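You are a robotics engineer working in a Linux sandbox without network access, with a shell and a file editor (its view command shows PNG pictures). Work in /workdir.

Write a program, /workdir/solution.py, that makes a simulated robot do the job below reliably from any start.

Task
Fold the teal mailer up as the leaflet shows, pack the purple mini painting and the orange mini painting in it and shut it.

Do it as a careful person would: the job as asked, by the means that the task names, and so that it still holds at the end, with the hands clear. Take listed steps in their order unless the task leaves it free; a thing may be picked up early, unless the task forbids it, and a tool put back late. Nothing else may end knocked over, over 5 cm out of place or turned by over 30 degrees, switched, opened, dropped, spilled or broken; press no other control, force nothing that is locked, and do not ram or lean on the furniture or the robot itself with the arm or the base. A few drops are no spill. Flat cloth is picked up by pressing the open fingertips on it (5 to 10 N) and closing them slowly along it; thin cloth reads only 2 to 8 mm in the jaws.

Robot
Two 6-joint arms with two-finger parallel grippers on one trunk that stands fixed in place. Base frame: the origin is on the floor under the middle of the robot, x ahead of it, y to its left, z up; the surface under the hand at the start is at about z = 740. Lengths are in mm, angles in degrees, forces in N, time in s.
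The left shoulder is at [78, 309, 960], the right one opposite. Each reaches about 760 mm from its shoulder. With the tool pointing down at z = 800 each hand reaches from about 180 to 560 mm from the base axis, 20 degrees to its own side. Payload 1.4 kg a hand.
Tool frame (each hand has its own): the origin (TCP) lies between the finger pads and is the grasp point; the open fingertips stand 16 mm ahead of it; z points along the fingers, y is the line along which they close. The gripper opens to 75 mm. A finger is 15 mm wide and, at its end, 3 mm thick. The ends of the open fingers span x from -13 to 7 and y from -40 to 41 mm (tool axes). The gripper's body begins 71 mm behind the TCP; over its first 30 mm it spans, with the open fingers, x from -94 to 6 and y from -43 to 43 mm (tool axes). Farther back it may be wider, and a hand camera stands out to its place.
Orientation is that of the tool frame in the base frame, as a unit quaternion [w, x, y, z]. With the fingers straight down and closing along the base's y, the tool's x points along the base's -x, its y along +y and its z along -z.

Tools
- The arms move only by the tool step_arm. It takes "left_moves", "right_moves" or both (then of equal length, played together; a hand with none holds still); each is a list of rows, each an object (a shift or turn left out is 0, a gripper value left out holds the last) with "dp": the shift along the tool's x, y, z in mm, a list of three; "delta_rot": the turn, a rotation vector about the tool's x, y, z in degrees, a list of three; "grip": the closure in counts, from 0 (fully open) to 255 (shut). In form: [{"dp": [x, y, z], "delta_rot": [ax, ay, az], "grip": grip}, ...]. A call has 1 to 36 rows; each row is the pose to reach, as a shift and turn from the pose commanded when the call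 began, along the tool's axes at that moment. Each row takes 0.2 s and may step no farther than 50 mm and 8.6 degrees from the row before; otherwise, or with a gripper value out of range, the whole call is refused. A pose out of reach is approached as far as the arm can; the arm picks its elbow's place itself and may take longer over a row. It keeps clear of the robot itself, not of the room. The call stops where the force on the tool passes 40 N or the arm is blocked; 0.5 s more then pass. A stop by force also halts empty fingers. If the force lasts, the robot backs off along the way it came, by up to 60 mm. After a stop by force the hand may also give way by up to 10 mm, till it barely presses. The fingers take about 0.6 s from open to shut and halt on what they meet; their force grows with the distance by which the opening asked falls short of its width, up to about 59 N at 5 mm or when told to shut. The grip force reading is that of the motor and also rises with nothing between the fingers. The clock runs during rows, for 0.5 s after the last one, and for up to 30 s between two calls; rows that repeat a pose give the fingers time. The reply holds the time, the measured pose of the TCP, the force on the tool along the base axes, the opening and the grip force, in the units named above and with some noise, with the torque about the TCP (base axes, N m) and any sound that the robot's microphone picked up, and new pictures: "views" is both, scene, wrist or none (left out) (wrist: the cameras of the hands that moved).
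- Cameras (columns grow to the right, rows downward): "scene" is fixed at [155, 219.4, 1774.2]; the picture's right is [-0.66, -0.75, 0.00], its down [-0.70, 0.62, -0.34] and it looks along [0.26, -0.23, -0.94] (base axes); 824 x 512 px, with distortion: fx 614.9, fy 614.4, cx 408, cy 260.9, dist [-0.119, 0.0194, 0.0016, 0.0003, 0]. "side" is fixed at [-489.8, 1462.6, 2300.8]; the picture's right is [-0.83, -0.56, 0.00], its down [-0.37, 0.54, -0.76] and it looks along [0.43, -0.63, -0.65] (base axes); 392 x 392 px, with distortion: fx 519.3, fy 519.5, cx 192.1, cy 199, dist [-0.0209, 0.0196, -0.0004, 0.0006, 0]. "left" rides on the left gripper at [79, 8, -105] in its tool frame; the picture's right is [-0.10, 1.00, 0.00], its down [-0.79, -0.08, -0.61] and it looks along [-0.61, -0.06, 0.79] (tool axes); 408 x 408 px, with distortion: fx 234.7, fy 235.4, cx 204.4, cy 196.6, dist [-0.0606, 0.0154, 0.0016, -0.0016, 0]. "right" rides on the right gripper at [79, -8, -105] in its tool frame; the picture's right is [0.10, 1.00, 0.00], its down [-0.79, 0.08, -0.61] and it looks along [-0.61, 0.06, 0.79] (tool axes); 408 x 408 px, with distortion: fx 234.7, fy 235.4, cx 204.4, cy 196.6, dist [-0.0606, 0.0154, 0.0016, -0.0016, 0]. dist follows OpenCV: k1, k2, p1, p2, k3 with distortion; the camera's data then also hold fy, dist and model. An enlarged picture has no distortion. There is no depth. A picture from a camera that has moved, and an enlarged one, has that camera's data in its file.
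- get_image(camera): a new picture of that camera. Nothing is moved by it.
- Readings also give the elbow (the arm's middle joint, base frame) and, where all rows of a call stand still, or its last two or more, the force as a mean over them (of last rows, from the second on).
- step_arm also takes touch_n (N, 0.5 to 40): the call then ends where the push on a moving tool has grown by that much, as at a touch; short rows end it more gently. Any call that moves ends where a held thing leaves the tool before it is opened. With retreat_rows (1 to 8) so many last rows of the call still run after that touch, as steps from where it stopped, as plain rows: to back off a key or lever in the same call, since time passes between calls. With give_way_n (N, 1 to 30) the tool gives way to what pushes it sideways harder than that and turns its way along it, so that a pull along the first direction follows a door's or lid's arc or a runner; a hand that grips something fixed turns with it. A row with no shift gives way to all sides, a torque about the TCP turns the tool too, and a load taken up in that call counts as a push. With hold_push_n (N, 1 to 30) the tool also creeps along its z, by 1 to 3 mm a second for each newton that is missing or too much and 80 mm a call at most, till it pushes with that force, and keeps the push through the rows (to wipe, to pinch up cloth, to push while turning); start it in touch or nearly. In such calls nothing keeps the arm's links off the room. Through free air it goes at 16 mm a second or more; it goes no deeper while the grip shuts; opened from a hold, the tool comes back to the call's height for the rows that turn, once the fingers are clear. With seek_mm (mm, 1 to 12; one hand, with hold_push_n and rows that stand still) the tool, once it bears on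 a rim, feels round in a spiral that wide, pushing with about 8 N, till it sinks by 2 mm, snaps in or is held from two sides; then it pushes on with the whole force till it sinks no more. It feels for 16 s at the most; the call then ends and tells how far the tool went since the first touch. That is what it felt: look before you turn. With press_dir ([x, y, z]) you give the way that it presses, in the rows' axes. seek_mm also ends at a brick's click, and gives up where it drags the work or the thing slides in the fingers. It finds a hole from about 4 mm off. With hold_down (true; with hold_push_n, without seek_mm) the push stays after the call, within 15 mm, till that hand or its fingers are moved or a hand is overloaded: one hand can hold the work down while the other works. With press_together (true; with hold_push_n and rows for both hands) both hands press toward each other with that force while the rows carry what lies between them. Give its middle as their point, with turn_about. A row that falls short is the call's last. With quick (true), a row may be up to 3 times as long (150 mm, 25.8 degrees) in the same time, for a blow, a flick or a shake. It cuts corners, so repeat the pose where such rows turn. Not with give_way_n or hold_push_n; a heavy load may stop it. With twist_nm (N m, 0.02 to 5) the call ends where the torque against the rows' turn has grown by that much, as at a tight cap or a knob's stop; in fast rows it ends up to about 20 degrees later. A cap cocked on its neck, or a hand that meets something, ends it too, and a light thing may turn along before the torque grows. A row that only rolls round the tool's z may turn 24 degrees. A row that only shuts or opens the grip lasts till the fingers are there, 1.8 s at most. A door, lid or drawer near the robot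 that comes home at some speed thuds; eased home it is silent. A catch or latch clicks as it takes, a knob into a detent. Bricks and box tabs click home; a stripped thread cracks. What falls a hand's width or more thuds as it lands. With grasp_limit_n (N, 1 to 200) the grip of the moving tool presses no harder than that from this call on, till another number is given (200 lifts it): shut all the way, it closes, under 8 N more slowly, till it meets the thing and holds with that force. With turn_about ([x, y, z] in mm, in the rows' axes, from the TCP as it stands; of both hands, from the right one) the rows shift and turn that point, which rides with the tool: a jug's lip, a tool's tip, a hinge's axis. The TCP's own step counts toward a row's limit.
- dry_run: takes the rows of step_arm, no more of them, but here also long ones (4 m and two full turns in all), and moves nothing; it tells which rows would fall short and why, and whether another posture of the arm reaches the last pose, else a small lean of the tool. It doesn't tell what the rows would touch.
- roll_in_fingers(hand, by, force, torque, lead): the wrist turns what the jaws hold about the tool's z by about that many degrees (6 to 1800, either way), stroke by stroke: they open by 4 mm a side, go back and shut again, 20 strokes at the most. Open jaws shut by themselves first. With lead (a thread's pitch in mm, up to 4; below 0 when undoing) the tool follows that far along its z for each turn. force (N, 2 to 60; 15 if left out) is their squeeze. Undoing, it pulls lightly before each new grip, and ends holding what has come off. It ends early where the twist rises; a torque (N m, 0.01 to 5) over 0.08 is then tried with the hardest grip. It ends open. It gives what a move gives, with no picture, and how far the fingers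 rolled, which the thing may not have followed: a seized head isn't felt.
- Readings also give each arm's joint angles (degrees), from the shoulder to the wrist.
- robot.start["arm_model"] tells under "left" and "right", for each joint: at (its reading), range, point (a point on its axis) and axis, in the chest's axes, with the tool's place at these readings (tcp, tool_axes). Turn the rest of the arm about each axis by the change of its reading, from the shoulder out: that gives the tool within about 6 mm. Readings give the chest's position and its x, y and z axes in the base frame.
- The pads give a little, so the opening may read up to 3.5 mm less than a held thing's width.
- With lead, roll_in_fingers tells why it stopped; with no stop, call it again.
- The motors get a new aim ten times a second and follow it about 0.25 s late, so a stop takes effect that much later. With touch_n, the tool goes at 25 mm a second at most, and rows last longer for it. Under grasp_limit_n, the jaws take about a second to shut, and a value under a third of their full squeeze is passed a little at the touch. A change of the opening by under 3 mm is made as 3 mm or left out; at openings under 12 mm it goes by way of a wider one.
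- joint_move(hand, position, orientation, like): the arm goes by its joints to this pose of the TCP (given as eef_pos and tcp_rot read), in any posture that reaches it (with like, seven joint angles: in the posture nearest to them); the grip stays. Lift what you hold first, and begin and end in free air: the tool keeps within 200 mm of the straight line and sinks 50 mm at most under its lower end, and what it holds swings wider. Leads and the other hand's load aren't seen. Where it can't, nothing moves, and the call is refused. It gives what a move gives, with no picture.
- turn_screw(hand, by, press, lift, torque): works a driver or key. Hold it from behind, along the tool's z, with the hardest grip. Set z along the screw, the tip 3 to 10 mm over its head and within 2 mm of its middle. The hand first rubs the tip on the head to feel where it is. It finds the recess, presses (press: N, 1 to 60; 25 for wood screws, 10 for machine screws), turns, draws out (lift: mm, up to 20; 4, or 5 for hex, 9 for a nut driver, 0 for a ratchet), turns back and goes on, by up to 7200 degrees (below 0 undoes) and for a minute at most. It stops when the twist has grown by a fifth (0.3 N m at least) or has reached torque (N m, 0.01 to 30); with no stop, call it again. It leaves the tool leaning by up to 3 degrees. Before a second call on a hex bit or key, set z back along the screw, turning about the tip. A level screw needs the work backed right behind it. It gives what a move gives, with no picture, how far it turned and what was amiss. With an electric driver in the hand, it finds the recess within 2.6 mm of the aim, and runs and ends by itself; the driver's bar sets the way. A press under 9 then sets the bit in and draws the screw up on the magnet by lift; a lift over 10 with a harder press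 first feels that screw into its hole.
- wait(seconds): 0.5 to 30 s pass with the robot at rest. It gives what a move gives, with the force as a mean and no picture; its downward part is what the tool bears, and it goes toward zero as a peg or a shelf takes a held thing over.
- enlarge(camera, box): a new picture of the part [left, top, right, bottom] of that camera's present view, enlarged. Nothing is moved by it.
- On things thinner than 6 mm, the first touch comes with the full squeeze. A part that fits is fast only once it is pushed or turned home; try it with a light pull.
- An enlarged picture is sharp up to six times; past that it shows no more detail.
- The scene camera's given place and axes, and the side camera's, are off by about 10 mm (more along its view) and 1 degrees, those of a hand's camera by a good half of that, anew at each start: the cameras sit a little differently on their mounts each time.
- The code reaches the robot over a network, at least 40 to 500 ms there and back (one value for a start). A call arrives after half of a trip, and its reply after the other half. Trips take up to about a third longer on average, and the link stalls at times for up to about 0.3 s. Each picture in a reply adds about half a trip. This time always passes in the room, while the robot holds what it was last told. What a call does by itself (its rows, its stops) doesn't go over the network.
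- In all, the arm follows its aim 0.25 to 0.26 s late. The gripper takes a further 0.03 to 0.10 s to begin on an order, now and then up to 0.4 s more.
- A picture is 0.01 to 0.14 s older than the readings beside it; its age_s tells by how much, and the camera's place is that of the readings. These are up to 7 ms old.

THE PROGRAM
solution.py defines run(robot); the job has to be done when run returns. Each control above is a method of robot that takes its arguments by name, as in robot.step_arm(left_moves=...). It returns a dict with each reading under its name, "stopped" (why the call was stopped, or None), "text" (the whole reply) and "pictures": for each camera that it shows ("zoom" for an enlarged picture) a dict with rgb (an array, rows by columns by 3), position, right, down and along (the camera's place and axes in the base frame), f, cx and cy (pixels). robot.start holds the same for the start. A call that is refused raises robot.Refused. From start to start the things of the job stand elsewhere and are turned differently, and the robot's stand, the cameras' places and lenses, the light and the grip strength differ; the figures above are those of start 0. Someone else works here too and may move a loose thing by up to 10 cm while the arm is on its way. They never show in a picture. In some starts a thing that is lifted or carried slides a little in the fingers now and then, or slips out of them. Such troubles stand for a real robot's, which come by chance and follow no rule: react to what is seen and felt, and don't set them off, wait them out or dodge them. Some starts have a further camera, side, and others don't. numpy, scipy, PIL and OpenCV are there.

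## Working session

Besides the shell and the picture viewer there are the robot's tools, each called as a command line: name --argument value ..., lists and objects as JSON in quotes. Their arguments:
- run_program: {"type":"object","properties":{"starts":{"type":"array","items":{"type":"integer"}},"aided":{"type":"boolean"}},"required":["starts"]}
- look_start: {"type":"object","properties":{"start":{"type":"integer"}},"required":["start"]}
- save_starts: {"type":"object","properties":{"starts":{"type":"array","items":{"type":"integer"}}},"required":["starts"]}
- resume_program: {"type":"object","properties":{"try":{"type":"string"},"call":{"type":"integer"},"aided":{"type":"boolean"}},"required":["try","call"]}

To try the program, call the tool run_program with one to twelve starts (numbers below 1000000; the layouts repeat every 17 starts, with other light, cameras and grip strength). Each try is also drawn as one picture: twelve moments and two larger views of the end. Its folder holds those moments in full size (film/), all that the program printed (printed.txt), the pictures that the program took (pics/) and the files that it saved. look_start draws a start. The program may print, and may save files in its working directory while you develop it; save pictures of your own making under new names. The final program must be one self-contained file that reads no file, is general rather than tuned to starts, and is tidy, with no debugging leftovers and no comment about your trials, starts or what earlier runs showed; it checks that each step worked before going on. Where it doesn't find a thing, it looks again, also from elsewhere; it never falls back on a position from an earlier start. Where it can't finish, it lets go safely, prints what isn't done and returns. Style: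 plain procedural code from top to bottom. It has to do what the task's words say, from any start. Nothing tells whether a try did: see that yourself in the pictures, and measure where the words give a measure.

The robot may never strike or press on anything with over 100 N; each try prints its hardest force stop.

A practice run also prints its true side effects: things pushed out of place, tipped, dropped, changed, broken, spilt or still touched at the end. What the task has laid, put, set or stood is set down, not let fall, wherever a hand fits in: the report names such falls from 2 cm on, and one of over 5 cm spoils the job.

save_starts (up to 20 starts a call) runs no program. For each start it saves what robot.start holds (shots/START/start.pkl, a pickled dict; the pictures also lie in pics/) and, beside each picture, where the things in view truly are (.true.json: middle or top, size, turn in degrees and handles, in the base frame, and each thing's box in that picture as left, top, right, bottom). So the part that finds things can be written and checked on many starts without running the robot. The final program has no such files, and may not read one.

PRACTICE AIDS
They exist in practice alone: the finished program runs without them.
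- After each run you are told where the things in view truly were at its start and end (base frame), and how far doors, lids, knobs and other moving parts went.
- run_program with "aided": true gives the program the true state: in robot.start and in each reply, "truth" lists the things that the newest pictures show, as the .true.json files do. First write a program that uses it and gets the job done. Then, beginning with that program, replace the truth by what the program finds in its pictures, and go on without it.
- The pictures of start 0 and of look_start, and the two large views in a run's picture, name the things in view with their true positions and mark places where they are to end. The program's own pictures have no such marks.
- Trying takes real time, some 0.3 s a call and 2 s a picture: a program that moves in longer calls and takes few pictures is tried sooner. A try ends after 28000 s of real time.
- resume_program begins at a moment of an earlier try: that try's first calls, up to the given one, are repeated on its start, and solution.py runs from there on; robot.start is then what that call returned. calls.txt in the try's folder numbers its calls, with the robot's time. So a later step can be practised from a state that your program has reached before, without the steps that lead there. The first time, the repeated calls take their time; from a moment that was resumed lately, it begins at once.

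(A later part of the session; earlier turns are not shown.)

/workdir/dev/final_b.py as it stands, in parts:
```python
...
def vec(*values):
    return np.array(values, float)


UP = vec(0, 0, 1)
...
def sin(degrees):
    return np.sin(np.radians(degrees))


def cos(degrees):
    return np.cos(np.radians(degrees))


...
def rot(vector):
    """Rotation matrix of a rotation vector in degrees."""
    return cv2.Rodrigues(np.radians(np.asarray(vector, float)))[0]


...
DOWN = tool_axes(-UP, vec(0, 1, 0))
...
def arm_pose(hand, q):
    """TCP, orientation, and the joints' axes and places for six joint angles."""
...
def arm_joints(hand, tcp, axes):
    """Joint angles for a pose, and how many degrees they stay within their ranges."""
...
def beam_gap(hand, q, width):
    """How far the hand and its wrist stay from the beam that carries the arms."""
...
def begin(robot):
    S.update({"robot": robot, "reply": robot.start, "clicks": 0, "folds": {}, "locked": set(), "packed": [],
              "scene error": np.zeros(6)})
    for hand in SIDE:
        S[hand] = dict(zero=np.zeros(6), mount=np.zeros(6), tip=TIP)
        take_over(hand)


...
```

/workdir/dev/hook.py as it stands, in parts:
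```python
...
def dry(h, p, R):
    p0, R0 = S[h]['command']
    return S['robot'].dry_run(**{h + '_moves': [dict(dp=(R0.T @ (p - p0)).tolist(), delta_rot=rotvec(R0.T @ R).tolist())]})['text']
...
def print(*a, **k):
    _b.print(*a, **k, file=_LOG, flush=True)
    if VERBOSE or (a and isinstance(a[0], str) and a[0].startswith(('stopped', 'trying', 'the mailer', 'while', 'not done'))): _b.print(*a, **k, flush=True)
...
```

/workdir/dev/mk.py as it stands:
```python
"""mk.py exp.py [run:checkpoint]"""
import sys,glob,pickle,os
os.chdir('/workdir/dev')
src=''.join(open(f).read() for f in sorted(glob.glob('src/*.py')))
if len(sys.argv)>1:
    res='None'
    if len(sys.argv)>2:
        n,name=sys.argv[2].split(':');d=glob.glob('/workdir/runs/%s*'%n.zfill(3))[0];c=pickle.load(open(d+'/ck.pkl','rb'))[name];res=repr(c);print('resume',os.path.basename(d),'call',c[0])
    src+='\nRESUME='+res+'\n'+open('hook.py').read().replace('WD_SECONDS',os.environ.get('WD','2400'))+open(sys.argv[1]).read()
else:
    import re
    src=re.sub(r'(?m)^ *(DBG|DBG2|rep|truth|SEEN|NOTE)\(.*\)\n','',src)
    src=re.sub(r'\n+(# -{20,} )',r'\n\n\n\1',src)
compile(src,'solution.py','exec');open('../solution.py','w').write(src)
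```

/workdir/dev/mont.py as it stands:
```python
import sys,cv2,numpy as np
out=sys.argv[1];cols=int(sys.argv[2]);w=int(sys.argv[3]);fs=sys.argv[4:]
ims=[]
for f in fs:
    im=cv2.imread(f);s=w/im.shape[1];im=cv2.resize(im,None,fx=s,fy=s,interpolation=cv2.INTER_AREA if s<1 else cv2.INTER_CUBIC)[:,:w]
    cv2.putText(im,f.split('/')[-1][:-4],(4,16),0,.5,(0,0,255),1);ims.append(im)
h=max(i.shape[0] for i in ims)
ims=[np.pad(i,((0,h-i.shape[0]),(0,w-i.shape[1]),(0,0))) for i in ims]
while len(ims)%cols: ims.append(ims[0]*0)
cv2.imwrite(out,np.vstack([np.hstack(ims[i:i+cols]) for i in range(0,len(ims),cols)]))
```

```bash
cd /workdir/dev; cat hook.py | head -120; cat src/10_head*
```

```text
# ======== DEV HOOK
import pickle as _pk, os as _os, threading as _th, time as _time
np.set_printoptions(precision=1, suppress=True, linewidth=200)
TRUTH = {}
def _note(r):
    for t in (r.get('truth') or []): TRUTH[t['name'].replace('teal mailer ', '')] = dict(t, seen=r.get('clock'))
class Spy:
    def __init__(s, r): s.r = r; s.start = r.start; s.Refused = r.Refused; s.n = 0; _note(r.start)
    def __getattr__(s, k):
        def f(**a):
            r = getattr(s.r, k)(**a); s.n += 1; _note(r)
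            for l in r['text'].split('\n'):
                if k in ('step_arm','wait') and not l.startswith(('left_', 'right_', 'chest', 'clock', 'truth')) and 'joints allow' not in l and 'stops so far' not in l and l.strip(): print('  >>', l[:160])
            for h in SIDE:
                F = np.linalg.norm(r.get(h + '_contact_force', 0))
                if F > 30 and k == 'step_arm' and abs(F - s.__dict__.get(h, 0)) > 2: print('  FORCE', h, round(F), np.array(r[h + '_contact_force']), 't%.0f' % r['clock']); s.__dict__[h] = F
            return r
        return f
def loc(p): return rot([0, 0, -S['place'][2]]) @ (p - at(0, 0, 0))
def truth(tag=''):
    ab = lambda n: ''.join(w[0] for w in n.split()).upper() + ('p' if n.endswith('top') else '')
    m = TRUTH.get('teal mailer')
    if m: print(f"  T{S['reply']['clock']:.0f} {tag} box", m['centre'], m['yaw'], m.get('tilt'), ' '.join(f"{ab(n)}={t['now']:.0f}" for n, t in sorted(TRUTH.items()) if abs(t.get('now', 0)) > 3.4))
def peek(tag='', w=100, p=None):
    c = shifted(S['cam0'], S['scene error']); u, v = project(c, at(0, 20, 40) if p is None else p); H, W = S['cam0']['rgb'].shape[:2]; wx = w * W / H
    S['robot'].enlarge(camera='scene', box=[int(max(0, u - wx)), int(max(0, v - w)), int(min(W, u + wx)), int(min(H, v + w))]); truth(tag)
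def rep(*hs):
    print(f"   t{S['reply']['clock']:.0f}", *[f"{h[0]} {loc(true_tip(h))} e{loc(true_tip(h)) - loc(here(h)['point'])} o{opening(h):.1f}/{S['reply'][h+'_grip_force']:.1f}" for h in hs])
_CK = {}
def ck(name):
    _CK[name] = (S['robot'].n + S.get('n0', 0), _pk.dumps({k: ({a: b for a, b in v.items() if a not in ('pictures', 'arm_model', 'truth')} if k == 'reply' else v) for k, v in S.items() if k != 'robot'}))
    _pk.dump(_CK, open('ck.pkl', 'wb')); print('== ck', name, _CK[name][0], 't%.0f' % S['reply']['clock'])
def _bark(): print('WATCHDOG', flush=True); _os._exit(1)
_t = _th.Timer(WD_SECONDS, _bark); _t.daemon = True; _t.start()
_begin = begin
def begin(robot):
    robot = Spy(robot)
    if RESUME:
        n, blob = RESUME; S.update(_pk.loads(blob)); S['robot'] = robot; S['n0'] = n; S.setdefault('packed', ['purple', 'orange'][:max(0, S.get('done', 0) - 10)]); S.setdefault('locked', {h for h in SIDE if h + ' outer' in S['folds']})
    else:
        _begin(robot); c = camera_of(robot.start['pictures']['scene']); c['rgb'] = np.zeros(c['rgb'].shape[:2] + (0,)); S['cam0'] = c
    return robot
dev_start = begin
def DBG(tag, *hs):
    if hs: rep(*hs)
    peek(tag)
def tipzoom(h, tip, w=34, tag=''):
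    s = SIDE[h]; d = vec(*tip) - vec(79, 8 * s, -105)
    rt = vec(-.1 * s, 1, 0); dn = vec(-.79, -.08 * s, -.61); al = vec(-.61, -.06 * s, .79)
    u = 204 + 235 * d @ rt / (d @ al); v = 197 + 235 * d @ dn / (d @ al)
    S['robot'].enlarge(camera=h, box=[int(max(0,u - w)), int(max(0,v - w)), int(min(408,u + w)), int(min(408,v + w))]); rep(h)
    if tag: truth(tag)
def dry(h, p, R):
    p0, R0 = S[h]['command']
    return S['robot'].dry_run(**{h + '_moves': [dict(dp=(R0.T @ (p - p0)).tolist(), delta_rot=rotvec(R0.T @ R).tolist())]})['text']
_ZN=[0]
def ZOOM(h, w=100, tip=None):
    s = SIDE[h]; d = vec(2,0,16) - vec(79, 8 * s, -105)
    rt = vec(-.1 * s, 1, 0); dn = vec(-.79, -.08 * s, -.61); al = vec(-.61, -.06 * s, .79)
    u = 204 + 235 * d @ rt / (d @ al); v = 197 + 235 * d @ dn / (d @ al)
    r = S['robot'].enlarge(camera=h, box=[int(max(0,u - w)), int(max(0,v - w)), int(min(408,u + w)), int(min(408,v + w))])
    pic = r['pictures']['zoom']; c = camera_of(pic); tcp, axes = read_pose(h)
    c.update(joints=read_joints(h), in_tool=(axes.T @ (c["position"] - tcp), axes.T @ c["axes"])); c = mounted(c, h, S[h]['zero'], S[h]['mount'])
    im = np.ascontiguousarray(pic['rgb'][..., ::-1]); L = lambda P, col: cv2.polylines(im, [np.int32(np.clip(project(c, P), -2000, 2000) * 8)], True, col, 1, cv2.LINE_AA, 3)
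    for n, (R, t) in panel_frames(S['place'], S['folds']).items():
        k = vec(*PANELS[n][3]); L(np.c_[k, np.full(len(k), 3)] @ R.T + t, (0, 0, 255))
    p, R = true_pose(h); o = opening(h) / 2
    for g in (-1, 1): L(vec((7, g * o, 16), (7, g * (o + 3), 16), (-3, g * (o + 3), 16), (-3, g * o, 16)) @ R.T + p, (0, 255, 255))
    _ZN[0] += 1; cv2.imwrite('z%02d.png' % _ZN[0], im); rep(h)
def DBG2(angle, force, h):
    e = loc(true_tip(h)) - loc(here(h)['point']); print(f"[{angle:.0f}:F{force:.1f} e{e[0]:.0f},{e[1]:.0f},{e[2]:.0f}]", end='')

import sys as _sys, builtins as _b
_LOG = open('log.txt', 'w')
def print(*a, **k):
    _b.print(*a, **k, file=_LOG, flush=True)
    if VERBOSE or (a and isinstance(a[0], str) and a[0].startswith(('stopped', 'trying', 'the mailer', 'while', 'not done'))): _b.print(*a, **k, flush=True)
def NOTE(*a): print(*a)
def SEEN(loose):
    print('  see', S['place'], {n: round(S['folds'][n]) for n in loose}); truth('seen')
def SKIP(i): return i <= S.get('done', -1) or i > LAST
def DONE(i):
    S['done'] = i; ck('s%d' % i); print('=====', STEPS[i][0], 'real %.0f' % (_time.time() - _T0), 'cpu %.0f' % _time.process_time(), S.get('table') if i == 0 else '')
def _wrap(i, step):
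    def f(*a):
        if SKIP(i): return
        step(*a); DONE(i)
    return f
STEPS = [(e[0], _wrap(i, e[1]), *e[2:]) for i, e in enumerate(STEPS)]
_T0 = _time.time(); VERBOSE = False; LAST = 99

_locate = locate; _photo = photo; _DUMP = []
def photo(name):
    c = _photo(name); S['lastcam'] = None; _LAST[name] = c; return c
_LAST = {}
def locate(hand, loose=()):
    before = S['place'].copy(), dict(S['folds'])
    try: _locate(hand, loose)
    finally:
        c = _LAST[hand]; _DUMP.append(dict(cam=dict(c, rgb=c['rgb'].astype(np.uint8)), before=before, after=(S['place'].copy(), dict(S['folds'])), loose=loose, t=S['reply']['clock'], hand=hand,
            truth={n: t.get('now', t.get('centre')) for n, t in TRUTH.items()}))
        _pk.dump(_DUMP[-1], open('loc%03d.pkl' % len(_DUMP), 'wb'))
"""Fold the teal mailer, pack the two mini paintings and shut it.

Lengths are in mm, angles in degrees, forces in N. The mailer's frame has its
origin on the table under the middle of the base panel, X to the right wall,
Y to the lid and Z up.
"""
import itertools
import re

import cv2
import numpy as np
from scipy.optimize import least_squares
from scipy.spatial import cKDTree
from scipy.spatial.distance import cdist
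from scipy.spatial.transform import Rotation

S = {}  # what is known about the arms and the things, filled in by run()
SIDE = {"left": 1, "right": -1}
OTHER = {"left": "right", "right": "left"}
TABLE = 740.0


class Trouble(Exception):
    """A step could not be done or did not have its effect."""


# ---------------------------------------------------------------- geometry

def vec(*values):
    return np.array(values, float)


UP = vec(0, 0, 1)


def unit(v):
    return np.asarray(v, float) / np.linalg.norm(v)


def sin(degrees):
    return np.sin(np.radians(degrees))


def cos(degrees):
    return np.cos(np.radians(degrees))


def wrap(degrees):
    return (degrees + 180) % 360 - 180


def rot(vector):
    """Rotation matrix of a rotation vector in degrees."""
    return cv2.Rodrigues(np.radians(np.asarray(vector, float)))[0]


def rotvec(matrix):
    return np.degrees(Rotation.from_matrix(matrix).as_rotvec())


def tool_axes(z, y):
    """Orientation with the fingers along z that closes as nearly along y as it can."""
    z = unit(z)
    y = unit(y - z * (z @ y))
    return np.column_stack([np.cross(y, z), y, z])


def leaning(toward, degrees):
    """Direction of the fingers when the wrist leans that far toward a level direction."""
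    return -UP * cos(degrees) - unit(toward) * sin(degrees)


DOWN = tool_axes(-UP, vec(0, 1, 0))
```

```bash
cd /workdir/dev; cat > x3.py <<'EOF'
def run(robot):
    begin(robot)
    out = []
    for hand in ("right",):
      for z in (800, 843, 880, 930, 980):
        for az in (-35, -10, 15):
          for roll in (0, 30, -30, 60):
            R = rot(UP * (az + roll)) @ DOWN
            def test(r):
                p = vec(60 + r * cos(az), -300 + r * sin(az), z)
                t = dry(hand, p, R)
                return p, t
            lo, hi = 100, 260
            why = ''
            for _ in range(6):
                mid = (lo + hi) / 2
                p, t = test(mid)
                bad = 'short' in t or 'out of reach' in t
                if bad: lo = mid; why = t
                else: hi = mid
            p = vec(60 + hi * cos(az), -300 + hi * sin(az), z)
            q, spare = arm_joints(hand, p, R)
            _, _, _, j = arm_pose(hand, q)
            cam = p + R @ vec(85, 0, -118)
            seg = np.linspace(j[1], j[2], 40)
            print('z', z, 'az', az, 'roll', roll, 'r %.0f' % hi, 'spare %.0f' % spare, 'beam %.0f' % beam_gap(hand, q, 75), 'cam-sh %.0f' % np.linalg.norm(cam - j[1]), 'cam-upper %.0f' % np.linalg.norm(seg - cam, axis=1).min(), 'cam-axis %.0f' % np.hypot(cam[0] - 60, cam[1] + 300), 'camz %.0f' % cam[2], 'body' if 'body' in why else why[:100].replace('\n', ' '))
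    _b.print(t)
EOF
WD=20000 python3 mk.py x3.py
```

```text
(no output)
```

run_program --starts '[0]'

```text
start 0: the program ran to its end; ended at 86 s after 360 calls; force stops 0; side effects: none; picture: runs/112_start0/film.png
truly, at the start (base frame, mm): teal mailer middle [412.0, 61.0, 741.0], turned -79.0 degrees; purple mini painting middle [296.0, -256.0, 749.0], turned 50.0 degrees; teal mailer inside top [416.0, 62.0, 743.0], turned -79.0 degrees; orange mini painting middle [457.0, -276.0, 749.0], turned -26.0 degrees; teal mailer right inner wall middle [448.0, -125.0, 741.0], turned to 0.0 degrees (shut 90.0, open 0.0); teal mailer right front ear middle [348.0, -64.0, 741.0], turned to -0.0 degrees (shut 90.0, open 0.0); teal mailer right wall top middle [442.0, -91.0, 741.0], turned to 0.0 degrees (shut 90.0, open 0.0); teal mailer right outer wall middle [435.0, -57.0, 741.0], turned to -0.0 degrees (shut 90.0, open 0.0); teal mailer left inner wall middle [376.0, 246.0, 741.0], turned to 0.0 degrees (shut 90.0, open 0.0); teal mailer right back ear middle [518.0, -30.0, 741.0], turned to 0.0 degrees (shut 90.0, open 0.0); teal mailer front wall middle [326.0, 44.0, 741.0], turned to 0.0 degrees (shut 90.0, open 0.0); teal mailer left wall top middle [382.0, 213.0, 741.0], turned to 0.0 degrees (shut 90.0, open 0.0); teal mailer left outer wall middle [389.0, 179.0, 741.0], turned to -0.0 degrees (shut 90.0, open 0.0); teal mailer back wall middle [498.0, 78.0, 741.0], turned to -0.0 degrees (shut 90.0, open 0.0); teal mailer left back ear middle [476.0, 185.0, 741.0], turned to 0.0 degrees (shut 90.0, open 0.0); teal mailer right lid wing middle [603.0, -4.0, 741.0], turned to 0.0 degrees (shut 90.0, open 0.0)
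truly, at the end (base frame, mm): teal mailer middle [412.0, 61.0, 741.0], turned -79.0 degrees; purple mini painting middle [296.0, -256.0, 749.0], turned 50.0 degrees; teal mailer inside top [416.0, 62.0, 743.0], turned -79.0 degrees; orange mini painting middle [457.0, -276.0, 749.0], turned -26.0 degrees; teal mailer right inner wall middle [448.0, -125.0, 741.0], turned to 0.0 degrees (shut 90.0, open 0.0); teal mailer right front ear middle [348.0, -64.0, 741.0], turned to -0.0 degrees (shut 90.0, open 0.0); teal mailer right wall top middle [442.0, -91.0, 741.0], turned to 0.0 degrees (shut 90.0, open 0.0); teal mailer right outer wall middle [435.0, -57.0, 741.0], turned to -0.0 degrees (shut 90.0, open 0.0); teal mailer left inner wall middle [376.0, 246.0, 741.0], turned to 0.0 degrees (shut 90.0, open 0.0); teal mailer right back ear middle [518.0, -30.0, 741.0], turned to 0.0 degrees (shut 90.0, open 0.0); teal mailer front wall middle [326.0, 44.0, 741.0], turned to 0.0 degrees (shut 90.0, open 0.0); teal mailer left wall top middle [382.0, 213.0, 741.0], turned to 0.0 degrees (shut 90.0, open 0.0); teal mailer left outer wall middle [389.0, 179.0, 741.0], turned to -0.0 degrees (shut 90.0, open 0.0); teal mailer back wall middle [498.0, 78.0, 741.0], turned to -0.0 degrees (shut 90.0, open 0.0); teal mailer left back ear middle [476.0, 185.0, 741.0], turned to 0.0 degrees (shut 90.0, open 0.0); teal mailer right lid wing middle [603.0, -4.0, 741.0], turned to 0.0 degrees (shut 90.0, open 0.0)
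truly, parts that move: teal mailer right inner wall turns from 90 (shut) to 0 (open) degrees: 0 at the start, 0 to 0 on the way, 0 at the end; teal mailer right front ear turns from 90 (shut) to 0 (open) degrees: -0 at the start, -0 to -0 on the way, -0 at the end; teal mailer right wall top turns from 90 (shut) to 0 (open) degrees: 0 at the start, 0 to 0 on the way, 0 at the end; teal mailer right outer wall turns from 90 (shut) to 0 (open) degrees: -0 at the start, -0 to -0 on the way, -0 at the end; teal mailer left inner wall turns from 90 (shut) to 0 (open) degrees: 0 at the start, 0 to 0 on the way, 0 at the end; teal mailer right back ear turns from 90 (shut) to 0 (open) degrees: 0 at the start, 0 to 0 on the way, 0 at the end; teal mailer front wall turns from 90 (shut) to 0 (open) degrees: 0 at the start, 0 to 0 on the way, 0 at the end; teal mailer left wall top turns from 90 (shut) to 0 (open) degrees: 0 at the start, 0 to 0 on the way, 0 at the end
every row is in reach
```

```bash
cd /workdir; cp dev/final_b.py solution.py; cat runs/112*/log.txt | cut -c1-170
```

```text
z 800 az -35 roll 0 r 168 spare 29 beam -20 cam-sh 75 cam-upper 75 cam-axis 83 camz 918 body
z 800 az -35 roll 30 r 145 spare 23 beam -9 cam-sh 80 cam-upper 80 cam-axis 83 camz 918 body
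z 800 az -35 roll -30 r 198 spare 34 beam -15 cam-sh 121 cam-upper 121 cam-axis 131 camz 918 body
z 800 az -35 roll 60 r 165 spare 24 beam -13 cam-sh 136 cam-upper 136 cam-axis 143 camz 918 body
z 800 az -10 roll 0 r 158 spare 26 beam 22 cam-sh 67 cam-upper 67 cam-axis 72 camz 918 body
z 800 az -10 roll 30 r 132 spare 20 beam -13 cam-sh 73 cam-upper 73 cam-axis 73 camz 918 body
z 800 az -10 roll -30 r 148 spare 23 beam -16 cam-sh 82 cam-upper 82 cam-axis 85 camz 918 body
z 800 az -10 roll 60 r 158 spare 22 beam -13 cam-sh 130 cam-upper 130 cam-axis 137 camz 918 body
z 800 az 15 roll 0 r 158 spare 26 beam 14 cam-sh 67 cam-upper 67 cam-axis 72 camz 918 body
z 800 az 15 roll 30 r 158 spare 25 beam -13 cam-sh 89 cam-upper 89 cam-axis 94 camz 918 body
z 800 az 15 roll -30 r 138 spare 21 beam -6 cam-sh 76 cam-upper 76 cam-axis 77 camz 918 body
z 800 az 15 roll 60 r 170 spare 25 beam -16 cam-sh 139 cam-upper 139 cam-axis 147 camz 918 body
z 843 az -35 roll 0 r 168 spare 34 beam 17 cam-sh 63 cam-upper 63 cam-axis 83 camz 961 body
z 843 az -35 roll 30 r 142 spare 28 beam 19 cam-sh 67 cam-upper 67 cam-axis 81 camz 961 body
z 843 az -35 roll -30 r 180 spare 35 beam 17 cam-sh 97 cam-upper 97 cam-axis 115 camz 961 body
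z 843 az -35 roll 60 r 155 spare 27 beam 17 cam-sh 121 cam-upper 121 cam-axis 134 camz 961 body
z 843 az -10 roll 0 r 168 spare 34 beam 45 cam-sh 63 cam-upper 63 cam-axis 83 camz 961 body
z 843 az -10 roll 30 r 128 spare 25 beam 17 cam-sh 57 cam-upper 57 cam-axis 69 camz 961 body
z 843 az -10 roll -30 r 150 spare 29 beam 18 cam-sh 72 cam-upper 72 cam-axis 87 camz 961 body
z 843 az -10 roll 60 r 145 spare 26 beam 17 cam-sh 114 cam-upper 114 cam-axis 126 camz 961 body
z 843 az 15 roll 0 r 168 spare 34 beam 39 cam-sh 63 cam-upper 63 cam-axis 82 camz 961 body
z 843 az 15 roll 30 r 145 spare 28 beam 17 cam-sh 68 cam-upper 68 cam-axis 83 camz 961 body
z 843 az 15 roll -30 r 150 spare 29 beam 27 cam-sh 72 cam-upper 72 cam-axis 87 camz 961 body
z 843 az 15 roll 60 r 155 spare 27 beam 17 cam-sh 121 cam-upper 121 cam-axis 134 camz 961 body
z 880 az -35 roll 0 r 160 spare 35 beam 54 cam-sh 67 cam-upper 61 cam-axis 75 camz 998 body
z 880 az -35 roll 30 r 135 spare 32 beam 54 cam-sh 72 cam-upper 68 cam-axis 75 camz 998 body
z 880 az -35 roll -30 r 132 spare 32 beam 54 cam-sh 71 cam-upper 66 cam-axis 73 camz 998 body
z 880 az -35 roll 60 r 118 spare 27 beam 54 cam-sh 104 cam-upper 102 cam-axis 105 camz 998 body
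z 880 az -10 roll 0 r 160 spare 35 beam 68 cam-sh 67 cam-upper 61 cam-axis 75 camz 998 body
z 880 az -10 roll 30 r 118 spare 29 beam 54 cam-sh 64 cam-upper 57 cam-axis 61 camz 998 body
z 880 az -10 roll -30 r 132 spare 32 beam 54 cam-sh 71 cam-upper 66 cam-axis 73 camz 998 body
z 880 az -10 roll 60 r 118 spare 27 beam 54 cam-sh 104 cam-upper 102 cam-axis 105 camz 998 body
z 880 az 15 roll 0 r 160 spare 35 beam 64 cam-sh 67 cam-upper 61 cam-axis 75 camz 998 body
z 880 az 15 roll 30 r 105 spare 28 beam 54 cam-sh 60 cam-upper 51 cam-axis 53 camz 998 body
z 880 az 15 roll -30 r 132 spare 32 beam 55 cam-sh 71 cam-upper 66 cam-axis 73 camz 998 body
z 880 az 15 roll 60 r 118 spare 27 beam 54 cam-sh 104 cam-upper 102 cam-axis 105 camz 998 body
z 930 az -35 roll 0 r 120 spare 19 beam 104 cam-sh 89 cam-upper 49 cam-axis 35 camz 1048 body
z 930 az -35 roll 30 r 102 spare 16 beam 104 cam-sh 100 cam-upper 65 cam-axis 51 camz 1048 
z 930 az -35 roll -30 r 102 spare 16 beam 104 cam-sh 100 cam-upper 65 cam-axis 51 camz 1048 
z 930 az -35 roll 60 r 112 spare 16 beam 104 cam-sh 129 cam-upper 112 cam-axis 102 camz 1048 body
z 930 az -10 roll 0 r 120 spare 19 beam 104 cam-sh 89 cam-upper 49 cam-axis 35 camz 1048 body
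z 930 az -10 roll 30 r 102 spare 16 beam 104 cam-sh 100 cam-upper 65 cam-axis 51 camz 1048 
z 930 az -10 roll -30 r 102 spare 16 beam 104 cam-sh 100 cam-upper 65 cam-axis 51 camz 1048 
z 930 az -10 roll 60 r 115 spare 16 beam 104 cam-sh 130 cam-upper 114 cam-axis 103 camz 1048 body
z 930 az 15 roll 0 r 120 spare 19 beam 104 cam-sh 89 cam-upper 49 cam-axis 35 camz 1048 body
z 930 az 15 roll 30 r 102 spare 16 beam 104 cam-sh 100 cam-upper 65 cam-axis 51 camz 1048 
z 930 az 15 roll -30 r 102 spare 16 beam 104 cam-sh 100 cam-upper 65 cam-axis 51 camz 1048 
z 930 az 15 roll 60 r 112 spare 16 beam 104 cam-sh 129 cam-upper 112 cam-axis 102 camz 1048 body
z 980 az -35 roll 0 r 102 spare 6 beam 154 cam-sh 138 cam-upper 63 cam-axis 18 camz 1098 
z 980 az -35 roll 30 r 102 spare 5 beam 154 cam-sh 146 cam-upper 83 cam-axis 51 camz 1098 
z 980 az -35 roll -30 r 102 spare 5 beam 154 cam-sh 146 cam-upper 83 cam-axis 51 camz 1098 
z 980 az -35 roll 60 r 105 spare 4 beam 154 cam-sh 165 cam-upper 125 cam-axis 97 camz 1098 body
z 980 az -10 roll 0 r 102 spare 6 beam 154 cam-sh 138 cam-upper 63 cam-axis 17 camz 1098 
z 980 az -10 roll 30 r 102 spare 5 beam 154 cam-sh 146 cam-upper 83 cam-axis 51 camz 1098 
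z 980 az -10 roll -30 r 102 spare 5 beam 154 cam-sh 146 cam-upper 83 cam-axis 51 camz 1098 
z 980 az -10 roll 60 r 105 spare 4 beam 154 cam-sh 165 cam-upper 125 cam-axis 97 camz 1098 body
z 980 az 15 roll 0 r 102 spare 6 beam 154 cam-sh 138 cam-upper 63 cam-axis 18 camz 1098 
z 980 az 15 roll 30 r 102 spare 5 beam 154 cam-sh 146 cam-upper 83 cam-axis 51 camz 1098 
z 980 az 15 roll -30 r 102 spare 5 beam 154 cam-sh 146 cam-upper 83 cam-axis 51 camz 1098 
z 980 az 15 roll 60 r 102 spare 4 beam 154 cam-sh 164 cam-upper 123 cam-axis 95 camz 1098 
```

```bash
cd /workdir; for d in runs/*_start116 runs/105_start117 runs/109_start120 runs/109_start127; do echo "== $d"; cat $d/printed.txt; grep -n -B14 -A1 joint_move $d/calls.txt | awk -F'[-:]' '{print $2 $3}' | tr '\n' ';' | cut -c1-700; echo; done; ls runs/109_start120 runs/109_start120/film; ls runs/109_start120/pics | wc -l
```

```text
== runs/104_start116
trying again, as a move was cut short: stopped in row 5 (right hand): the force on the tool passed its limit at 40 N (the readings are from after the stop); the commanded pose is now the measured one
the mailer is folded, packed and shut
326 636.6 s step_arm;327 637.8 s step_arm;328 638.8 s step_arm;329 642.4 s step_arm;330 646.0 s step_arm;331 648.1 s step_arm;332 649.0 s step_arm;333 650.5 s step_arm;334 652.2 s step_arm;335 653.2 s step_arm;336 654.8 s step_arm;337 656.8 s step_arm;338 664.0 s step_arm;339 667.3 s step_arm;340 668.3 s joint_move;341 669.3 s joint_move;342 675.4 s step_arm;

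== runs/105_start117
trying again, as a move was cut short: stopped in row 1 (right hand): the force on the tool passed its limit at 40 N (the readings are from after the stop); the commanded pose is now the measured one
the mailer is folded, packed and shut
295 545.1 s step_arm;296 546.1 s step_arm;297 547.2 s step_arm;298 548.1 s step_arm;299 552.1 s step_arm;300 553.5 s step_arm;301 554.4 s step_arm;302 555.9 s step_arm;303 557.5 s step_arm;304 558.4 s step_arm;305 559.6 s step_arm;306 561.5 s step_arm;307 565.9 s step_arm;308 567.2 s step_arm;309 568.1 s joint_move;310 569.0 s joint_move;311 574.9 s step_arm;

== runs/109_start120
trying again, as a move was cut short: stopped in row 5 (right hand): the force on the tool passed its limit at 40 N (the readings are from after the stop); the commanded pose is now the measured one
the mailer is folded, packed and shut
288 515.0 s step_arm;289 515.7 s step_arm;290 516.6 s step_arm;291 520.0 s step_arm;292 523.5 s step_arm;293 525.3 s step_arm;294 526.1 s step_arm;295 527.3 s step_arm;296 529.1 s step_arm;297 529.8 s step_arm;298 531.2 s step_arm;299 533.0 s step_arm;300 540.0 s step_arm;301 543.0 s step_arm;302 543.8 s joint_move;303 544.6 s joint_move;304 550.4 s step_arm;

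== runs/109_start127
trying again, as a move was cut short: stopped in row 2 (left hand): the force on the tool passed its limit at 40 N (the readings are from after the stop); the commanded pose is now the measured one
the mailer is folded, packed and shut
118 187.3 s get_image;119 188.6 s step_arm;120 189.5 s step_arm;121 190.3 s step_arm;122 191.2 s step_arm;123 192.4 s step_arm;124 193.3 s step_arm;125 194.8 s step_arm;126 196.5 s step_arm;127 197.4 s step_arm;128 198.9 s step_arm;129 200.6 s step_arm;130 203.7 s step_arm;131 206.0 s step_arm;132 206.9 s joint_move;133 207.8 s joint_move;134 208.0 s get_image;

runs/109_start120:
calls.txt
film
film.png
pics
printed.txt
solution.py

runs/109_start120/film:
00_0s.png
01_51s.png
02_95s.png
03_149s.png
04_237s.png
05_379s.png
06_527s.png
07_687s.png
08_853s.png
09_1055s.png
10_1199s.png
11_1479s.png
198
```

```bash
cd /workdir; cat > solution.py <<'EOF'
def run(robot):
    print(robot.start["text"])
    robot.get_image(camera="right")
    robot.get_image(camera="left")
    robot.enlarge(camera="scene", box=[250, 120, 650, 370])
EOF
```

```text
(no output)
```

resume_program --try "109_start120" --call 293

```text
start 120: the program ran to its end; ended at 526 s after 3 calls; force stops 1, the hardest at 40 N; side effects: none; picture: runs/113_start120/film.png
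truly, at the start (base frame, mm): teal mailer middle [335.0, 201.0, 741.0], turned -132.0 degrees; purple mini painting middle [255.0, -224.0, 749.0], turned 115.0 degrees; teal mailer inside top [338.0, 198.0, 743.0], turned -132.0 degrees; orange mini painting middle [385.0, -144.0, 749.0], turned 16.0 degrees; teal mailer back wall middle [400.0, 141.0, 741.0], turned to -0.0 degrees (shut 90.0, open 0.0); teal mailer right back ear middle [325.0, 61.0, 741.0], turned to 0.0 degrees (shut 90.0, open 0.0); teal mailer right outer wall middle [254.0, 112.0, 741.0], turned to -0.0 degrees (shut 90.0, open 0.0); teal mailer front wall middle [270.0, 260.0, 741.0], turned to 0.0 degrees (shut 90.0, open 0.0); teal mailer left back ear middle [473.0, 223.0, 741.0], turned to 0.0 degrees (shut 90.0, open 0.0); teal mailer left outer wall middle [416.0, 289.0, 741.0], turned to -0.0 degrees (shut 90.0, open 0.0); teal mailer lid middle [464.0, 83.0, 741.0], turned to -0.0 degrees (shut 90.0, open 0.0); teal mailer right lid wing middle [396.0, 9.0, 741.0], turned to 0.0 degrees (shut 90.0, open 0.0); teal mailer right wall top middle [230.0, 86.0, 741.0], turned to 0.0 degrees (shut 90.0, open 0.0); teal mailer right front ear middle [197.0, 178.0, 741.0], turned to -0.0 degrees (shut 90.0, open 0.0); teal mailer left wall top middle [439.0, 315.0, 741.0], turned to 0.0 degrees (shut 90.0, open 0.0); teal mailer left front ear middle [345.0, 340.0, 741.0], turned to -0.0 degrees (shut 90.0, open 0.0)
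truly, at the end (base frame, mm): teal mailer middle [411.0, 30.0, 741.0], turned -65.0 degrees; purple mini painting middle [281.0, -329.0, 749.0], turned 180.0 degrees; teal mailer inside top [415.0, 31.0, 743.0], turned -65.0 degrees; orange mini painting middle [522.0, -326.0, 749.0], turned 0.0 degrees; teal mailer back wall middle [481.0, 62.0, 765.0], turned to 48.5 degrees (shut 90.0, open 0.0); teal mailer front wall middle [334.0, -7.0, 752.0], turned to 20.6 degrees (shut 90.0, open 0.0); teal mailer right front ear middle [381.0, -106.0, 752.0], turned to 0.0 degrees (shut 90.0, open 0.0); teal mailer left back ear middle [434.0, 162.0, 764.0], turned to 0.1 degrees (shut 90.0, open 0.0); teal mailer left outer wall middle [360.0, 138.0, 742.0], turned to 0.1 degrees (shut 90.0, open 0.0); teal mailer right back ear middle [521.0, -39.0, 769.0], turned to 18.1 degrees (shut 90.0, open 0.0); teal mailer lid middle [533.0, 87.0, 830.0], turned to -0.2 degrees (shut 90.0, open 0.0); teal mailer right outer wall middle [462.0, -79.0, 742.0], turned to 0.2 degrees (shut 90.0, open 0.0); teal mailer left front ear middle [288.0, 93.0, 752.0], turned to 0.2 degrees (shut 90.0, open 0.0); teal mailer left wall top middle [346.0, 170.0, 742.0], turned to 0.1 degrees (shut 90.0, open 0.0); teal mailer left lid wing middle [491.0, 178.0, 830.0], turned to 0.2 degrees (shut 90.0, open 0.0); teal mailer right lid wing middle [578.0, -2.0, 827.0], turned to -9.5 degrees (shut 90.0, open 0.0)
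truly, parts that move: teal mailer back wall turns from 90 (shut) to 0 (open) degrees: -0 at the start, -1 to 97.6 on the way, 48.5 at the end; teal mailer right back ear turns from 90 (shut) to 0 (open) degrees: 0 at the start, 0 to 36.3 on the way, 18.1 at the end; teal mailer right outer wall turns from 90 (shut) to 0 (open) degrees: -0 at the start, -0.2 to 0.2 on the way, 0.2 at the end; teal mailer front wall turns from 90 (shut) to 0 (open) degrees: 0 at the start, 0 to 42.8 on the way, 20.6 at the end; teal mailer left back ear turns from 90 (shut) to 0 (open) degrees: 0 at the start, 0 to 0.1 on the way, 0.1 at the end; teal mailer left outer wall turns from 90 (shut) to 0 (open) degrees: -0 at the start, -0 to 0.1 on the way, 0.1 at the end; teal mailer lid turns from 90 (shut) to 0 (open) degrees: -0 at the start, -3.5 to 1.2 on the way, -0.2 at the end; teal mailer right lid wing turns from 90 (shut) to 0 (open) degrees: 0 at the start, -22 to 0.1 on the way, -9.5 at the end
clock: 525.3
left_eef_pos: [438.6, 49.7, 756.3]
left_tcp_rot: [0.266, 0.371, 0.856, -0.243]
left_contact_force: [0.9, -0.6, -1.3]
left_ft_torque: [-0.11, -0.1, -0.05]
left_opening: 0.0
left_grip_force: 37.7
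left_joint angles: [25.5, 40.6, 0.0, 112.8, -8.1, 64.2, -13.3]
left_elbow: [233.0, 218.0, 1161.1]
right_eef_pos: [313.9, -42.4, 785.8]
right_tcp_rot: [-0.467, 0.84, -0.275, 0.007]
right_contact_force: [0.6, 0.3, 1.9]
right_ft_torque: [-0.15, 0.1, -0.05]
right_opening: 75.0
right_grip_force: 0.1
right_joint angles: [40.8, 30.3, 0.0, 159.9, -61.9, 65.4, -90.9]
right_elbow: [176.0, -199.9, 1188.1]
right joints allow a turn about the tool's z of: [220.0, -20.0]
chest position: [-0.2, -0.1, 960.1]
chest axes: [[1.0, 0.0, 0.0001], [0.0, 1.0, 0.0], [-0.0001, 0.0, 1.0]]
stops so far: 1, the hardest at 40 N
stopped in row 5 (right hand): the force on the tool passed its limit at 40 N (the readings are from after the stop); the commanded pose is now the measured one
```

resume_program --try "109_start127" --call 123

```text
start 127: the program ran to its end; ended at 193 s after 3 calls; force stops 1, the hardest at 40 N; side effects: none; picture: runs/114_start127/film.png
truly, at the start (base frame, mm): teal mailer middle [337.0, 148.0, 741.0], turned -81.0 degrees; purple mini painting middle [231.0, -116.0, 749.0], turned 81.0 degrees; teal mailer inside top [341.0, 149.0, 743.0], turned -81.0 degrees; orange mini painting middle [424.0, -203.0, 749.0], turned 102.0 degrees; teal mailer right inner wall middle [366.0, -39.0, 741.0], turned to 0.0 degrees (shut 90.0, open 0.0); teal mailer right wall top middle [361.0, -5.0, 741.0], turned to 0.0 degrees (shut 90.0, open 0.0); teal mailer right front ear middle [268.0, 26.0, 741.0], turned to -0.0 degrees (shut 90.0, open 0.0); teal mailer right outer wall middle [355.0, 29.0, 741.0], turned to -0.0 degrees (shut 90.0, open 0.0); teal mailer front wall middle [250.0, 134.0, 741.0], turned to 0.0 degrees (shut 90.0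, open 0.0); teal mailer left front ear middle [234.0, 243.0, 741.0], turned to -0.0 degrees (shut 90.0, open 0.0); teal mailer left outer wall middle [318.0, 266.0, 741.0], turned to -0.0 degrees (shut 90.0, open 0.0); teal mailer back wall middle [424.0, 162.0, 741.0], turned to -0.0 degrees (shut 90.0, open 0.0); teal mailer right back ear middle [439.0, 53.0, 741.0], turned to 0.0 degrees (shut 90.0, open 0.0); teal mailer left wall top middle [312.0, 301.0, 741.0], turned to 0.0 degrees (shut 90.0, open 0.0); teal mailer left back ear middle [405.0, 270.0, 741.0], turned to 0.0 degrees (shut 90.0, open 0.0); teal mailer left inner wall middle [307.0, 335.0, 741.0], turned to 0.0 degrees (shut 90.0, open 0.0)
truly, at the end (base frame, mm): teal mailer middle [353.0, 57.0, 741.0], turned -89.0 degrees; purple mini painting middle [277.0, -336.0, 749.0], turned 0.0 degrees; teal mailer inside top [357.0, 57.0, 743.0], turned -89.0 degrees; orange mini painting middle [517.0, -336.0, 749.0], turned 0.0 degrees; teal mailer left front ear middle [264.0, 165.0, 742.0], turned to 0.0 degrees (shut 90.0, open 0.0); teal mailer right back ear middle [443.0, -51.0, 742.0], turned to 0.0 degrees (shut 90.0, open 0.0); teal mailer right wall top middle [357.0, -98.0, 742.0], turned to 0.0 degrees (shut 90.0, open 0.0); teal mailer right inner wall middle [358.0, -132.0, 742.0], turned to -0.0 degrees (shut 90.0, open 0.0); teal mailer right outer wall middle [356.0, -63.0, 742.0], turned to 0.0 degrees (shut 90.0, open 0.0); teal mailer left wall top middle [350.0, 212.0, 742.0], turned to 0.0 degrees (shut 90.0, open 0.0); teal mailer left outer wall middle [351.0, 177.0, 742.0], turned to 0.0 degrees (shut 90.0, open 0.0); teal mailer left inner wall middle [349.0, 246.0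, 742.0], turned to -0.0 degrees (shut 90.0, open 0.0); teal mailer right lid wing middle [530.0, -39.0, 742.0], turned to 0.0 degrees (shut 90.0, open 0.0); teal mailer front wall middle [266.0, 55.0, 742.0], turned to 0.0 degrees (shut 90.0, open 0.0); teal mailer back wall middle [442.0, 59.0, 742.0], turned to 0.0 degrees (shut 90.0, open 0.0); teal mailer right front ear middle [269.0, -55.0, 742.0], turned to 0.0 degrees (shut 90.0, open 0.0)
truly, parts that move: teal mailer right inner wall turns from 90 (shut) to 0 (open) degrees: 0 at the start, 0 to 0 on the way, -0 at the end; teal mailer right wall top turns from 90 (shut) to 0 (open) degrees: 0 at the start, 0 to 0 on the way, 0 at the end; teal mailer right front ear turns from 90 (shut) to 0 (open) degrees: -0 at the start, -0 to -0 on the way, 0 at the end; teal mailer right outer wall turns from 90 (shut) to 0 (open) degrees: -0 at the start, -0 to -0 on the way, 0 at the end; teal mailer front wall turns from 90 (shut) to 0 (open) degrees: 0 at the start, 0 to 0 on the way, 0 at the end; teal mailer left front ear turns from 90 (shut) to 0 (open) degrees: -0 at the start, -0 to -0 on the way, 0 at the end; teal mailer left outer wall turns from 90 (shut) to 0 (open) degrees: -0 at the start, -0 to -0 on the way, 0 at the end; teal mailer back wall turns from 90 (shut) to 0 (open) degrees: -0 at the start, -0 to -0 on the way, 0 at the end
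clock: 192.4
left_eef_pos: [271.3, 201.8, 757.4]
left_tcp_rot: [0.117, 0.398, 0.908, -0.058]
left_contact_force: [-0.6, -0.4, 0.3]
left_ft_torque: [0.02, -0.01, 0.02]
left_opening: 0.0
left_grip_force: 0.0
left_joint angles: [24.4, 14.0, 0.0, 148.2, 4.3, 83.6, -22.2]
left_elbow: [136.1, 265.0, 1216.0]
right_eef_pos: [421.7, -93.8, 758.4]
right_tcp_rot: [0.119, -0.327, 0.936, 0.043]
right_contact_force: [1.1, 0.4, -0.8]
right_ft_torque: [-0.02, -0.03, 0.01]
right_opening: 0.0
right_grip_force: 39.7
right_joint angles: [29.6, 42.4, 0.0, 98.6, 24.6, 87.6, -8.6]
right_elbow: [232.0, -202.0, 1155.0]
left joints allow a turn about the tool's z of: [90.0, -10.0]
right joints allow a turn about the tool's z of: [130.0, -110.0]
chest position: [-0.1, -0.1, 960.0]
chest axes: [[1.0, 0.0, 0.0], [0.0, 1.0, 0.0], [0.0, 0.0, 1.0]]
stops so far: 1, the hardest at 40 N
stopped in row 2 (left hand): the force on the tool passed its limit at 40 N (the readings are from after the stop); the commanded pose is now the measured one
```

```bash
cd /workdir; cp dev/final_b.py solution.py; ls runs/113*/pics runs/114*/pics
```

```text
runs/113_start120/pics:
338_right.json
338_right.png
339_left.json
339_left.png
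340_zoom.json
340_zoom.png

runs/114_start127/pics:
151_right.json
151_right.png
152_left.json
152_left.png
153_zoom.json
153_zoom.png
```

```bash
cd /workdir/dev; python3 mont.py /tmp/m.png 3 500 ../runs/113_start120/pics/338_right.png ../runs/113_start120/pics/339_left.png ../runs/113_start120/pics/340_zoom.png ../runs/114_start127/pics/151_right.png ../runs/114_start127/pics/152_left.png ../runs/114_start127/pics/153_zoom.png
```

```text
(no output)
```

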